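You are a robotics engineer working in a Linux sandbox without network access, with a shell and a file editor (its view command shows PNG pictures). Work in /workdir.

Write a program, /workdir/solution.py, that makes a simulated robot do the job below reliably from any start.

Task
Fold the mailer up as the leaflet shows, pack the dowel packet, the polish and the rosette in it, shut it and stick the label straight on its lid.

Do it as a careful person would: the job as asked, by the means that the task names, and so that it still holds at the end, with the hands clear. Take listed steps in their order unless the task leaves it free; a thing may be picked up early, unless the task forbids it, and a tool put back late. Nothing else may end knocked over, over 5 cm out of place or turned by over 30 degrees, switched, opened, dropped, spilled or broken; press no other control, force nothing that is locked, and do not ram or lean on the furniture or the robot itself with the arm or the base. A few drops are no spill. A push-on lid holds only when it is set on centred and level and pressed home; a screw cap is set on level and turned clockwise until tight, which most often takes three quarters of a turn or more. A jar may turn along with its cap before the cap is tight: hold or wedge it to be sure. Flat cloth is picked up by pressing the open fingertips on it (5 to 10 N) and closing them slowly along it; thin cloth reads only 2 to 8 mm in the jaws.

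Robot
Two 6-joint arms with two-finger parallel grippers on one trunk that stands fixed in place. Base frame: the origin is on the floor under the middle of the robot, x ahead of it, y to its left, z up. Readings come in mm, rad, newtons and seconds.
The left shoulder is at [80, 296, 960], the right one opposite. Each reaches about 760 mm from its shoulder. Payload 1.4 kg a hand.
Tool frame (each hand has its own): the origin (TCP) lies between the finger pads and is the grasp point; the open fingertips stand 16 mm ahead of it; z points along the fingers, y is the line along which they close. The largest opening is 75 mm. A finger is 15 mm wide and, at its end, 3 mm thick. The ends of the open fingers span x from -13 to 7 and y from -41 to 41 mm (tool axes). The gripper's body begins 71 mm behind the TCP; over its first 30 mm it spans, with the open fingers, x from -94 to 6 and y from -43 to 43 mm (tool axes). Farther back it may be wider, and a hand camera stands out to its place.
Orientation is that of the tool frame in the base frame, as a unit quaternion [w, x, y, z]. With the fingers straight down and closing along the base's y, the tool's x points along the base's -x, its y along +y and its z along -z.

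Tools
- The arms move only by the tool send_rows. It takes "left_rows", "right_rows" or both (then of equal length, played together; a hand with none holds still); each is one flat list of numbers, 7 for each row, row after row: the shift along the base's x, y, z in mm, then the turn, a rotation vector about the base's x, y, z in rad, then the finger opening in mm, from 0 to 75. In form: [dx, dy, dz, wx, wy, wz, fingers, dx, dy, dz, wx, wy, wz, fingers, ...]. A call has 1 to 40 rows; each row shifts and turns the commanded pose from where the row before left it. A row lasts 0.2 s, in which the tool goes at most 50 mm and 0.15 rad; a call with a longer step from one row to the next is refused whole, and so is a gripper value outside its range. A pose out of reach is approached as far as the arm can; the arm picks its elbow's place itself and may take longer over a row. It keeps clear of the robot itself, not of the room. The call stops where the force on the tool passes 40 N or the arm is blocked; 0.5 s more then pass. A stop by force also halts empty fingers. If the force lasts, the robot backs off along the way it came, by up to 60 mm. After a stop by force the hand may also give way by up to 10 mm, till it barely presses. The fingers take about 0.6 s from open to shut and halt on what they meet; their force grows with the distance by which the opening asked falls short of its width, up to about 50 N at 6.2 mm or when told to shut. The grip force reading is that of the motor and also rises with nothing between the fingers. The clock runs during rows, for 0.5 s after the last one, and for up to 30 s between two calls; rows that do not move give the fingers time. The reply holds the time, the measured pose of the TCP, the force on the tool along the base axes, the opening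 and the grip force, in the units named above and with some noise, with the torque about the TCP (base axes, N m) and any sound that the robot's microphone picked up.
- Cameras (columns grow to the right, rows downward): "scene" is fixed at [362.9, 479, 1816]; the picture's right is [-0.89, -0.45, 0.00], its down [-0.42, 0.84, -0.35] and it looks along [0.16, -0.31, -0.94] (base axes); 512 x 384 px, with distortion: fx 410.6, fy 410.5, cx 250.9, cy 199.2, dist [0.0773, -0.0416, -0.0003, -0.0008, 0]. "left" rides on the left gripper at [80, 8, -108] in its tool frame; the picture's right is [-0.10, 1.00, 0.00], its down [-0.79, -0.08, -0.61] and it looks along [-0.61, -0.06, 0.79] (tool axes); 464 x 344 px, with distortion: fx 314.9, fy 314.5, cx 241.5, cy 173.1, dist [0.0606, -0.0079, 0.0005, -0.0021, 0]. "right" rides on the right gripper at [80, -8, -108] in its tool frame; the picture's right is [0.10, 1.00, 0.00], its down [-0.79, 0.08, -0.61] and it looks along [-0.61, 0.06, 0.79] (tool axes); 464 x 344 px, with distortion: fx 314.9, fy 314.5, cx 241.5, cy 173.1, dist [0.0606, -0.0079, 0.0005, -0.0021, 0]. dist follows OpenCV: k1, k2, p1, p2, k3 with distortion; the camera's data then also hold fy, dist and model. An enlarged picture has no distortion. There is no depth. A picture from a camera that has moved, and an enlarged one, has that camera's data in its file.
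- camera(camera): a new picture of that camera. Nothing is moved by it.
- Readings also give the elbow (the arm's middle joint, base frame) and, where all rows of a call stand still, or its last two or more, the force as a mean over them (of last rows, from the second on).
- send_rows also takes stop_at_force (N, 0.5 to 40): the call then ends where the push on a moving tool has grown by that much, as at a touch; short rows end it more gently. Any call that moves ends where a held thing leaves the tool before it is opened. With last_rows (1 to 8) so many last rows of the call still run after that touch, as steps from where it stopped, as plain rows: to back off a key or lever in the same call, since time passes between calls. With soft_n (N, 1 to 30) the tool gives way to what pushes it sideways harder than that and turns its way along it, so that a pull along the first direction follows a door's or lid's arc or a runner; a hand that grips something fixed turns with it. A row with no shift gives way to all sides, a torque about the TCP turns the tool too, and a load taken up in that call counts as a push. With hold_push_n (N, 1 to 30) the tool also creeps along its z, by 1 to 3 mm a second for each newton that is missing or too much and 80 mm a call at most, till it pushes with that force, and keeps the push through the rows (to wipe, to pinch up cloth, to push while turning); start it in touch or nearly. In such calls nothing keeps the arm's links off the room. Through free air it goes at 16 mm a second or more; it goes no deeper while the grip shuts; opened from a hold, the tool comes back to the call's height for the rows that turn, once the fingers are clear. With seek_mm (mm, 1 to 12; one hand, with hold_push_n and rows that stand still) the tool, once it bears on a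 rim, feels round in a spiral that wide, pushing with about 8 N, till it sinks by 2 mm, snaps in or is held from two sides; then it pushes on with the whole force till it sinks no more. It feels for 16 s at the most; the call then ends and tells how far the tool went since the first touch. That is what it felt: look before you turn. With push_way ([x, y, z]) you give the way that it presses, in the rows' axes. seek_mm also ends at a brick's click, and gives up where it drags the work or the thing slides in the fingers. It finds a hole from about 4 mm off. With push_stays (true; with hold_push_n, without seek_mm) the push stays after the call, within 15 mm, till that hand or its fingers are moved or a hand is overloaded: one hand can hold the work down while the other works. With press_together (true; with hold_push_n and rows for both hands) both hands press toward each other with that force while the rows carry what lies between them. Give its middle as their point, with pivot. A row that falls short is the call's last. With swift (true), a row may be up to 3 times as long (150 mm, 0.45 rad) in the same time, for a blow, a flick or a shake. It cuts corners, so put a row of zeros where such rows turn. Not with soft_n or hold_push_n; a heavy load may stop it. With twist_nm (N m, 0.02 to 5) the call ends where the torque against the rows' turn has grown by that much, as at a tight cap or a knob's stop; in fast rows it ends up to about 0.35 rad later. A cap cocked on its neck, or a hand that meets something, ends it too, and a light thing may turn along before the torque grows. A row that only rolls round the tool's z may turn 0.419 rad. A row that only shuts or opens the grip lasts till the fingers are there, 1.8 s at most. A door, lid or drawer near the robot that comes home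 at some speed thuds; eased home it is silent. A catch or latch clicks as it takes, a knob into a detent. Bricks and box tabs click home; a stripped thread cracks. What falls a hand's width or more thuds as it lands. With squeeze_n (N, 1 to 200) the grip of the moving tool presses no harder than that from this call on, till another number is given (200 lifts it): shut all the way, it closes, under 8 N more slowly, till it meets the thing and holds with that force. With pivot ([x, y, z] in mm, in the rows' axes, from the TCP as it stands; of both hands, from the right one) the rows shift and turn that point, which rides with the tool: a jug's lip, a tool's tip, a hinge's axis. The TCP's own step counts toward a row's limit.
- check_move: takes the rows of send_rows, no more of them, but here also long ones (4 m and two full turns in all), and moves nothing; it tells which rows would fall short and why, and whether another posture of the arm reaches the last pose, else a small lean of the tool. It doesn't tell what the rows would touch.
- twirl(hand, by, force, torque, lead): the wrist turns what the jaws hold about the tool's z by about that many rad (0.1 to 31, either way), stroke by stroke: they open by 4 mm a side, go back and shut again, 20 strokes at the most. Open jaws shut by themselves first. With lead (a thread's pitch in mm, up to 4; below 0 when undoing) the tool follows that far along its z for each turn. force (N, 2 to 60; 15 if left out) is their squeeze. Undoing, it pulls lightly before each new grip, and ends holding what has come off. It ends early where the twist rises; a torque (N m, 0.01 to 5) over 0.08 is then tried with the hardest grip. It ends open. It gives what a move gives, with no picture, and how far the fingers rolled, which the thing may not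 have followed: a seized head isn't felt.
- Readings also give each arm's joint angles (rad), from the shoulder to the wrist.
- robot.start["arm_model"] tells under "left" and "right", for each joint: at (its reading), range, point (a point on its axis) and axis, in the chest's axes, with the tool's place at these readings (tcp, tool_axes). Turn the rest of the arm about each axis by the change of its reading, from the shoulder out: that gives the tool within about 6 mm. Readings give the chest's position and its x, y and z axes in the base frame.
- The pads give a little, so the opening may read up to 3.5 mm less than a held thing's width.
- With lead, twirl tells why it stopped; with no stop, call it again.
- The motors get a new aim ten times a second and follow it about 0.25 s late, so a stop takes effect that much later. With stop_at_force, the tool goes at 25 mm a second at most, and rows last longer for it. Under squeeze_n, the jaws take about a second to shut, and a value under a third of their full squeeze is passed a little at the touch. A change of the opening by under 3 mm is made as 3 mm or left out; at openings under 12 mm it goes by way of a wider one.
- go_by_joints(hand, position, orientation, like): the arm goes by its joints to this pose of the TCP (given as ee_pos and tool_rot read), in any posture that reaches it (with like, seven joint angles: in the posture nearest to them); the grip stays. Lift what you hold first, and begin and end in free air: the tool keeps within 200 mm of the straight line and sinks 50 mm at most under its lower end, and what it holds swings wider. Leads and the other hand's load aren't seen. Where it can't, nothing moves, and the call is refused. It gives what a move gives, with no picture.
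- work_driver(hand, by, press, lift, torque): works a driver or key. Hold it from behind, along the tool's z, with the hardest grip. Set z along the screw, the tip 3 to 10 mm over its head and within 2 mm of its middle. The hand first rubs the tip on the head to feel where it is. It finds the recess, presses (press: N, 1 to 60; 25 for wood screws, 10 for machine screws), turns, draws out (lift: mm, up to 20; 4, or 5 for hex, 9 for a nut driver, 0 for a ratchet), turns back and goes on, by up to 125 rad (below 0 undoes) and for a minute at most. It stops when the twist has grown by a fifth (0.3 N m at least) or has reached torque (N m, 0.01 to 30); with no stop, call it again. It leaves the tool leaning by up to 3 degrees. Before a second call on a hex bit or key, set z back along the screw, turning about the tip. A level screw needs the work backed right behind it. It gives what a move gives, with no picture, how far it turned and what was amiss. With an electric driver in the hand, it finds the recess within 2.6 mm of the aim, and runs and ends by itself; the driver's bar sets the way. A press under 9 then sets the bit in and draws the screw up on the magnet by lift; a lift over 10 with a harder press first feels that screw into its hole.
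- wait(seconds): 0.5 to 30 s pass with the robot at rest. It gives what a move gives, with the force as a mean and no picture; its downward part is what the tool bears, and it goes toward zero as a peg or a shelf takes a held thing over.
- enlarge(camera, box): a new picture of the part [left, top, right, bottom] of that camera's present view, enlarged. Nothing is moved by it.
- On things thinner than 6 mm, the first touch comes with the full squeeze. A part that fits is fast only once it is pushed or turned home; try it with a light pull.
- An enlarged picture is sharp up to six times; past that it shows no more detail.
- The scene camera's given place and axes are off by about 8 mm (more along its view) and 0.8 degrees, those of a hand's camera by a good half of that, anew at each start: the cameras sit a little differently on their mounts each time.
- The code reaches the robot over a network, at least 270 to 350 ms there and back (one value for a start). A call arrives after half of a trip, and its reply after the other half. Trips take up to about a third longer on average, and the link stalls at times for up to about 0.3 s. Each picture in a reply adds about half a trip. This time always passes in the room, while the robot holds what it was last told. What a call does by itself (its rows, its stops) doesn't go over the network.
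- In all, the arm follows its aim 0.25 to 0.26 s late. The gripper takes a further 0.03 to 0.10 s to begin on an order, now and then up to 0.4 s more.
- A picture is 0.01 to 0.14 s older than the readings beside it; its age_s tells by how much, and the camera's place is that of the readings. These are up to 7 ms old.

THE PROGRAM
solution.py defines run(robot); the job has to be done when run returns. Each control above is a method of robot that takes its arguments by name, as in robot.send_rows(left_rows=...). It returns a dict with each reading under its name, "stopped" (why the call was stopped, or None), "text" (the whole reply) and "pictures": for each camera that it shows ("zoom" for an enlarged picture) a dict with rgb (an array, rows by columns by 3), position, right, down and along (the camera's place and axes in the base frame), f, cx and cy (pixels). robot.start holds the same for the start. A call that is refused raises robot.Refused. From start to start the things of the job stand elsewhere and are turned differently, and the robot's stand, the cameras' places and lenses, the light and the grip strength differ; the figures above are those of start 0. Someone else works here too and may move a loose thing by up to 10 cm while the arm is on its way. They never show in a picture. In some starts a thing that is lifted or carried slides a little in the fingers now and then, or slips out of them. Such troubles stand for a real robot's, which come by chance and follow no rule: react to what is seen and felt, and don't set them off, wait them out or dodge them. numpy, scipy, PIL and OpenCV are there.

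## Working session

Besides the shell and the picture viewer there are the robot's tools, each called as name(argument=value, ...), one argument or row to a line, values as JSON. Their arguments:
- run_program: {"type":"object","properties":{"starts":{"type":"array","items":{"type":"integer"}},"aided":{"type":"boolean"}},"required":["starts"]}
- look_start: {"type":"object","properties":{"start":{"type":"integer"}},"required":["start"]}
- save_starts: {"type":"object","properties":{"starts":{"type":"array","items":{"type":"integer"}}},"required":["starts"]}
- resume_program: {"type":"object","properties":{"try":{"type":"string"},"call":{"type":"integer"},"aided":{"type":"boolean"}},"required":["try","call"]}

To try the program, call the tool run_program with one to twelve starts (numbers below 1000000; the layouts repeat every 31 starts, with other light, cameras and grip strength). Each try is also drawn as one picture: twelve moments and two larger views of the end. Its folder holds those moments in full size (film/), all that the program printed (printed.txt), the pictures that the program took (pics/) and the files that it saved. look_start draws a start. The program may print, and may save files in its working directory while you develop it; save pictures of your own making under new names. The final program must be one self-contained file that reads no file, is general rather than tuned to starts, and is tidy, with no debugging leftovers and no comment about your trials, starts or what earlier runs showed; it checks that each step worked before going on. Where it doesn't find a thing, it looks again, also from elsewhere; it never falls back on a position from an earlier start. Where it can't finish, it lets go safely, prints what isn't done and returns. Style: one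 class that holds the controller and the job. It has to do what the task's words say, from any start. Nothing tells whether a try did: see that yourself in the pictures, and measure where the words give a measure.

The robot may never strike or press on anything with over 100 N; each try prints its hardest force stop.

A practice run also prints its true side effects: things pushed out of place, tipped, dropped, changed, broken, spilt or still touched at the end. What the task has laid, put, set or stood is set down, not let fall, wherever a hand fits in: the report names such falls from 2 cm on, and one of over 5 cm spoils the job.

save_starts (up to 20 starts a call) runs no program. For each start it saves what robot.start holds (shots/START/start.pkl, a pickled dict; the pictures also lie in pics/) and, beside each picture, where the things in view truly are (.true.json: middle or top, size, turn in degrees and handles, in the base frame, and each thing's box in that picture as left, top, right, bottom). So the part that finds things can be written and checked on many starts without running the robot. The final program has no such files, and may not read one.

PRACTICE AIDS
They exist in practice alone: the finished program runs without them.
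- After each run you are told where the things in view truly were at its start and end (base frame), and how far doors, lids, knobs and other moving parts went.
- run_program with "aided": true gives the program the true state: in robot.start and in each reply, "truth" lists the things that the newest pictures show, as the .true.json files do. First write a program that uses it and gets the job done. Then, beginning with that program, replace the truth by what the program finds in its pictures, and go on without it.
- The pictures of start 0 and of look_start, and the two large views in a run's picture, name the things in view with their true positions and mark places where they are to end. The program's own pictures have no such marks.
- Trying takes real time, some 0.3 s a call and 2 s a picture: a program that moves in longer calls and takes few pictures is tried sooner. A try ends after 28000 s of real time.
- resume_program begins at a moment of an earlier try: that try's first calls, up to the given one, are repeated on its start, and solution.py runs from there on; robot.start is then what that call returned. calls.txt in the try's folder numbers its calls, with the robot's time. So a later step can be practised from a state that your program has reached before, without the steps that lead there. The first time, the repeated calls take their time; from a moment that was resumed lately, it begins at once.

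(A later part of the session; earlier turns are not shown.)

```bash
cd /workdir/dev; wc -l src/*.py; cat src/70_do.py
```

```text
   463 src/10_head.py
   380 src/20_arm.py
   250 src/30_vision.py
   153 src/40_find.py
   156 src/45_inspect.py
   274 src/50_plan.py
   355 src/60_fold.py
   344 src/70_do.py
   309 src/80_job.py
  2684 total

    # ---------------------------------------------------------------- working on the card

    def at(self, tip, R=None, opening=None, force=None, **_):
        """A stop for a move, from its values in the box's frame."""
        M, origin = box_frame(self.place)
        pushes = force is not None and force.any()
        return origin + M @ tip, None if R is None else M @ R, opening, M @ force if pushes else None

    def tip(self, hand):
        M, origin = box_frame(self.place)
        return (self.pose(hand)[0] - origin) @ M

    def touch_down(self, hand, tip, force=5.0):
        """Lower the fingers till they bear on what lies at about this place; tells how much higher they are."""
        self.move(hand, self.at(tip + 8 * Z), step=12, exact=3)
        self.move(hand, self.at(tip + 3 * Z), exact=1.2)
        self.move(hand, self.at(tip, force=-0.6 * force * Z), self.at(tip, force=-force * Z))
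        self.st(hand, "touch")
        return (self.tip(hand)[2] - tip[2]) * Z

    def take_hold(self, hand, hold, force):
        """Press the mailer down with a force or, with none, clamp it or prop it."""
        tip = hold["tip"]
        if force:
            for most in (force, 0.75 * force, 0.6 * force):
                self.move(hand, self.at(tip + 5 * Z), step=12, exact=2.5)
                if self.move(hand, *(self.at(tip, force=-share * most * Z) for share in (0, 0.3, 0.6, 1)), step=6):
                    return
            raise Failure(f"the {hand} hand cannot hold the mailer down")
        if hold["opening"] == CLAMP:
            if self.move(hand, self.at(tip), step=12, exact=1.5):
                self.move(hand, (None, None, 0), rest=2)
            if not 0.8 < self.width(hand) < 15:
                raise Failure(f"the {hand} hand missed its hold")
        else:
            self.move(hand, self.at(tip + 10 * Y), step=12, exact=1.5)
            self.move(hand, self.at(tip), step=3, rest=2)

    def let_go(self, hand, hold):
        if hold[0]["opening"] == CLAMP:
            self.move(hand, (None, None, CLAMP), rest=1)
        self.move(hand, self.at(hold[0]["tip"] + 4 * Z), self.at(**hold[1]), step=12)

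    def follow(self, hand, way, extra=None):
        """Go along a way stop by stop, adding to an extra push where the fingers lag; tells how many stops were reached."""
        extra = 0 * Z if extra is None else extra
        for i, s in enumerate(way):
            for again in (True, False):
                free = self.move(hand, self.at(**{**s, "force": s["force"] + extra}), step=12)
                self.st(hand, f"{[round(a) for a in s['folds'].values()]} plan {s['force'].round(1)} extra {extra.round(1)}")
                self.watch()
                lag = s["tip"] - self.tip(hand)
                if np.linalg.norm(lag) > (26 if free and again else 17 if free or again else 7):
                    return i
                J = box_frame(self.place)[0].T @ self.true_pose(hand, self.aim[hand])[2][:3]
                extra[:] = limited(extra + 0.7 * np.linalg.solve(J / STIFFNESS @ J.T + 0.3 * np.eye(3), lag), 3)
                if np.linalg.norm(lag) < (3 if s is way[-1] or not free else 12):
                    break
        return len(way)

    def swing(self, hand, way):
        self.move(hand, self.at(**way[1]), step=12, exact=1.5)
        reached = self.follow(hand, way[2:])
        self.peek()
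        self.retrace(hand, way[:reached + 3])

    def sweep(self, hand, way):
        """Push a stiff flap round, the harder the less it yields, and keep up with the holding hand as that gives way."""
        def target(s):
            held, axes = self.pose(OTHER[hand])
            return rest + (held - rest) * [1, 1, 0] + exp(log(axes @ rest_axes.T) * Z) @ (self.at(**s)[0] - rest)

        (rest, rest_axes), extra = self.pose(OTHER[hand]), 0 * Z
        self.move(hand, self.at(**way[1]), step=12, exact=1.5)
        self.move(hand, self.at(way[2]["tip"]))
        for i in range(3, len(way)):
            _, R, _, force = self.at(**way[i])
            spin = cross(unit(self.at(**way[i - 1])[3]), unit(force))
            extra = exp(spin) @ extra
            for _ in range(4):
                self.move(hand, (target(way[i]), R, 0, force + extra), step=12)
                lag = cross(unit(spin), cross(target(way[i]) - self.pose(hand)[0], unit(spin)))
                outward = unit(cross(force, spin))
                self.st(hand, f"{[round(a) for a in way[i]['folds'].values()]} plan {way[i]['force'].round(1)} extra {(extra @ box_frame(self.place)[0]).round(1)} lag {lag @ unit(force):.1f}/{np.linalg.norm(lag):.1f} held {((target(way[i]) - self.at(**way[i])[0]) @ box_frame(self.place)[0]).round(1)}")
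                self.watch()
                extra = limited(extra + 0.12 * lag - outward * max((extra + 0.12 * lag) @ outward - 0.8, 0), 4)
                if lag @ unit(force) < 3:
                    break
            if lag @ unit(force) < -13:
                return self.move(hand, (self.pose(hand)[0] - 60 * R[:, 2],), step=10)
            if lag @ unit(force) > 10:
                break
        self.peek()
        self.retrace(hand, way[:i + 1])

    def retrace(self, hand, way):
        """Go back along a way, so that the card springs back gently."""
        self.move(hand, *(self.at(**{**s, "force": None}) for s in way[-2::-1]), step=25)

    def crease(self, hand, way):
        self.move(hand, self.at(**way[1]), step=12, exact=1.5)
        reached = self.follow(hand, way[2:-2])
        if reached < len(way) - 7:
            return self.retrace(hand, way[:reached + 3])
        self.move(hand, *(self.at(**s) for s in way[-2:]), step=10)
        self.peek()

    def roll(self, hand, way):
        """The jaws rise as they close on the double wall, so that its tab clears the base, and pinch it till it clicks."""
        self.move(hand, self.at(**way[1]), step=12, exact=1.5)
        inward, clicks = np.sign(way[6]["force"]) * X, self.clicks
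        reached = self.follow(hand, way[2:6] + shifted(way[6:7], 6 * inward))
        way = shifted(way, np.clip((self.tip(hand) - way[6]["tip"]) @ inward - 1, -2, 5) * inward)
        reached += self.follow(hand, way[7:-4]) if reached == 5 else 0
        if reached < len(way) - 7:
            tip, R = self.pose(hand)
            return self.move(hand, (tip, None, 74), (tip - 60 * R[:, 2],), step=8)
        self.move(hand, *(self.at(**s) for s in way[-4:-1]), step=2.5, rest=1, squeeze_n=20)
        for pinch in range(3):
            self.move(hand, (None, None, 0), rest=4, squeeze_n=20)
            self.st(hand, "pinched")
            self.peek()
            self.move(hand, self.at(self.tip(hand), force=-4 * Z), rest=2, step=3, squeeze_n=8)
            self.move(hand, self.at(self.tip(hand)), (None, None, 15), step=1.5, rest=2)
            self.st(hand, "eased")
            self.peek()
            if self.clicks > clicks:
                break
            self.move(hand, self.at(self.tip(hand) + 5 * Z, None, 18), step=3)
        self.move(hand, (None, None, way[-1]["opening"]), self.at(**way[-1]), step=8)

    def lift(self, hand, way):
        (self.scoop if way[0]["opening"] else self.lift_by_notch)(hand, way)

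    def scoop(self, hand, way):
        on_table = way[1]["tip"][2] > sole(way[1]["R"], way[1]["opening"]) - 1
        if on_table:
            way = shifted(way, self.touch_down(hand, way[1]["tip"]))
        else:
            self.move(hand, self.at(**way[1]), step=12, exact=1.5)
        self.move(hand, self.at(way[2]["tip"], force=1.3 * way[2]["force"] - 3 * on_table * Z), step=3, rest=2)
        self.st(hand, "loaded")
        self.move(hand, *(self.at(**s) for s in way[2:]), step=5, rest=2)
        self.st(hand, "up")
        self.peek()
        self.move(hand, self.at(way[-1]["tip"]), self.at(way[-1]["tip"] - 25 * unit(way[2]["force"])), step=8)

    def lift_by_notch(self, hand, way):
        """The notch is round, so the spread fingers keep pushing into it."""
        way = shifted(way, self.touch_down(hand, way[1]["tip"]))
        self.move(hand, self.at(way[2]["tip"], None, way[2]["opening"], way[2]["force"] - 2 * Z), step=3, rest=1)
        self.st(hand, "spread")
        self.move(hand, *(self.at(**s) for s in way[3:]), step=6, rest=1)
        self.st(hand, "lifted")
        self.peek()
        self.move(hand, *(self.at(**{**s, "force": None}) for s in way[-2:4:-1]))
        self.move(hand, (None, None, 0), rest=1)
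        self.move(hand, self.at(self.tip(hand) + vec(0, -25, 25)))

    def squeeze_in(self, hand, way):
        """Take the tuck past the front wall, keeping up with the mailer as it yields; tells how far it has, or None."""
        extra, shift, i = 0 * Z, 0 * Z, 3
        for look in range(10 * (self.follow(hand, way[:4], extra) == 4)):
            shift, tuck = self.wedged(hand, shift, way[i]["folds"])
            lag = way[i]["tip"] + shift - self.tip(hand)
            shift, i = shift - lag * X, i + (np.linalg.norm(lag[1:]) < 4 + look / 3)
            if tuck > 75 and i == len(way):
                return shift
            if tuck <= 75 or not self.follow(hand, shifted([way[i]], shift), extra):
                break
        return None

    def enter(self, hand, way):
        """One finger keeps the lid down while the other lets go of the tuck; if that stays inside, the lid is pressed home."""
        self.move(hand, self.at(**way[1]), step=12, exact=1.5)
        shift = self.squeeze_in(hand, way[2:9])
        if shift is not None and self.follow(hand, shifted(way[9:11], shift)) and self.wedged(hand, shift, way[10]["folds"])[1] > 86:
            self.follow(hand, shifted(way[11:], shift))
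            self.move(hand, self.at(way[-1]["tip"] + shift, force=-6 * Z), rest=3)
            self.peek()
        self.move(hand, self.at(self.tip(hand), None, 70), self.at(self.tip(hand) + vec(0, -8, 25)), step=6)
        self.move(hand, self.at(**{**way[0], "opening": 70}))

    def fetch(self, name, grip):
        """Take a thing off the table with the right hand, unless it has been moved; tells whether it is held."""
        middle = self.things[name]["middle"]
        tip, R = grip_pose(middle * [1, 1, 0] + TABLE * Z, *grip)
        self.go("right", tip + 70 * Z, R, 75)
        self.move("right", (tip + 38 * Z,), exact=2)
        pic = self.look("right")
        seen = self.find_things(pic).get(name)
        aside = np.linalg.norm(cross(unit(seen["middle"] - pic["at"]), middle - pic["at"])) if seen else np.inf
        self.note("before", name, aside, seen and ((seen["middle"] - middle).round(1), seen["match"]))
        if aside < 10 or self.tries[f"pack the {name}"] % 3 == 2 and not 16 < aside < np.inf:
            self.move("right", (tip + 20 * Z,), (tip,), step=8, exact=2)
            self.st("right", "round it")
            if self.pose("right")[0][2] - tip[2] < 6:
                self.move("right", (None, None, 0), rest=3, squeeze_n=11)
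                self.st("right", "gripped")
            if not self.holding(name):
                self.move("right", (None, None, 75), rest=1)
        self.move("right", (tip + 70 * Z,), step=10)
        return self.holding(name)

    def put_back(self, thing, grip):
        tip, R = grip_pose(thing["middle"] * [1, 1, 0] + TABLE * Z, *grip)
        self.go("right", tip + 70 * Z, R, load=28)
        self.move("right", (tip,), step=8, exact=2)
        self.move("right", (None, None, 75), rest=2)
        self.move("right", (tip + 70 * Z,))

    def holding(self, name):
        return any(size and -6 < self.width("right") - size < 5 for size in THINGS[name][:2])

    def set_down(self, name, plan):
        """Carry a thing into the tray and let go of it, unless it has slipped from the fingers."""
        way, (x, y, *_, yaw) = plan["way"], plan["settings"][1:]
        self.go("right", *self.at(**way[0])[:2], load=28)
        self.refine("right")
        self.move("right", self.at(way[1]["tip"]), exact=1.5)
        if not self.holding(name):
            return
        self.move("right", *(self.at(s["tip"]) for s in way[2:]), step=8, exact=2)
        self.st("right", "down")
        self.peek()
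        self.packed[name] = block((x, y), THINGS[name], yaw) + (CARD - TABLE) * Z
        self.move("right", (None, None, self.width("right") + 9), rest=3)
        self.move("right", *(self.at(s["tip"]) for s in way[-2::-1]), step=8)

    def peel(self, hand, grip):
        """Take the label by its free end and peel it off the feeder; tells whether it is off."""
        tips, R = self.peel_way(*grip)
        self.go(hand, tips[0], R, 34)
        self.move(hand, (tips[1],), exact=2)
        self.move(hand, (tips[2],), step=8, exact=1.5)
        self.move(hand, (tips[3], None, 0), step=2.2, rest=3)
        self.st(hand, "pinched")
        self.move(hand, *((tip,) for tip in tips[4:]), step=5)
        self.st(hand, "peeled")
        left = self.find_label(self.zoom(self.label[0], 330))
        return self.width(hand) > 0.15 or left is None or np.linalg.norm(left[0] - self.label[0]) > 10

    def lay(self, plan):
        """See how the label sits in the fingers and lay it on; the other hand keeps it down while the sticky finger leaves it."""
        hand, hold, (_, side, grip) = plan["hand"], plan["hold"], plan["settings"]
        self.note("plan", hand, plan["settings"], plan["score"], hold[0]["tip"], hold[0]["R"][:, 2], hold[0]["R"][:, 1], hold[0]["opening"], plan["press"])
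        self.go(hand, *self.at(**plan["way"][0])[:2], load=70)
        self.refine(hand)
        self.move(hand, self.at(**plan["way"][1]), exact=1.5)
        way = self.lay_way(side, grip, *self.held_label(hand, side))
        for s in way[1:6]:
            self.move(hand, self.at(**s), step=5, exact=None if s is way[5] else 1.5)
        self.carried = {}
        self.peek()
        try:
            self.go(OTHER[hand], *self.at(**hold[1])[:3])
            self.take_hold(OTHER[hand], hold[0], plan["press"])
            self.st(OTHER[hand], "hold")
            self.peek()
        finally:
            self.move(hand, self.at(**way[6]), step=3, rest=2)
            self.st(hand, "opened")
            self.move(hand, self.at(**way[7]), step=4)
            self.st(hand, "back")
            self.peek()
            self.move(hand, self.at(**way[8]))
        self.let_go(OTHER[hand], hold)

    def dab(self, hand, way):
        for s in way[1:-1]:
            self.move(hand, self.at(s["tip"] + 8 * Z), exact=3)
            self.move(hand, *(self.at(s["tip"], force=-force * Z) for force in (0, 3, 5)), step=4, rest=3)
            self.st(hand, "dab")
            self.move(hand, self.at(s["tip"] + 12 * Z), step=6)
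        self.move(hand, self.at(**way[-1]))

    def carry_out(self, plan, action):
        """One hand holds the card, if need be, while the other works."""
        hand, hold = plan["hand"], plan.get("hold")
        self.note("plan", hand, plan["settings"], plan["score"], *((hold[0]["tip"], hold[0]["R"][:, 2], hold[0]["R"][:, 1], hold[0]["opening"], plan["press"]) if hold else ()))
        self.park(*SIDES)
        if hold:
            self.go(OTHER[hand], *self.at(**hold[1])[:3])
            self.refine(OTHER[hand])
        try:
            if hold:
                self.take_hold(OTHER[hand], hold[0], plan["press"])
                self.st(OTHER[hand], "hold")
            self.go(hand, *self.at(**plan["way"][0])[:3])
            self.refine(hand)
            action(hand, plan["way"])
            self.park(hand)
        finally:
            if hold:
                self.let_go(OTHER[hand], hold)

    def find_slot(self, hand, tip):
        """Set a finger down beside a slot and rub across that till it drops in; tells how much higher it then is, or None."""
        out = np.sign(tip[0]) * X
        level = self.touch_down(hand, tip - 9 * out + CARD * Z, 3.5) + CARD * Z
        for way, y in zip((out, -out, out, -out, out), (0, 3, -3, -6, 6)):
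            marks = [tip + level - 2.5 * out + y * Y + ahead * way for ahead in (-6, 6)]
            self.move(hand, *(self.at(mark, force=0.5 * way - 2.5 * Z) for mark in marks), step=2, rest=1)
            self.st(hand, "rubbed")
            lag = marks[1] - self.tip(hand)
            if lag[2] > 1.7 or lag @ way > 8:
                return (self.tip(hand) - tip) * Z
        return None

    def slide(self, hand, grip, path):
        """Take the mailer by a handle and slide it through a row of places."""
        tip, R, push = grip["tip"], grip["R"], grip["force"]
        clamped, behind = not push.any(), -14 * push * [1, 1, 0]
        self.park(OTHER[hand])
        self.go(hand, *self.at(tip + behind - 45 * R[:, 2], R, grip["opening"])[:3])
        self.refine(hand)
        if push[2]:
            level = self.find_slot(hand, tip)
            held, tip = level is not None, tip + (0 if level is None else level)
            self.closeup(hand)
        else:
            held = self.move(hand, self.at(tip + behind), step=12, exact=1.2)
        if held and clamped:
            self.move(hand, (None, None, 0), rest=2)
        path = uniform_filter1d(np.r_[[self.place], path[1:], path[-1:]], 3, axis=0, mode="nearest")
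        for first in range(1, len(path), 4):
            if not held or self.width(hand) < 0.8 or push[2] and self.tip(hand)[2] > tip[2] + 2.2:
                break
            stops = []
            for place in path[first:first + 4]:
                before, middle, spin = self.at(tip)[0], self.at(BALANCE)[0], wrap(place[2] - self.place[2])
                self.place = place
                there, axes = self.at(tip, R)[:2]
                # A finger has play in a slot, so it turns ahead of the blank.
                ahead = turn(Z, 5 * np.tanh((cross(middle - there, self.at(BALANCE)[0] - middle)[2] + 270 * spin) / 500))
                stops.append((there, ahead @ axes, None, limited(there - before, 0.7) - 1.4 * Z) if push[2] else (there, axes))
            self.move(hand, *stops, step=10)
            self.st(hand, "slid")
        if held:
            self.place = self.place + (self.pose(hand)[0] - self.at(tip)[0]) * [1, 1, 0]
        tip = self.tip(hand)
        self.move(hand, self.at(tip + behind, None, grip["opening"]), rest=1)
        self.move(hand, self.at(tip + behind - 35 * R[:, 2]))
```

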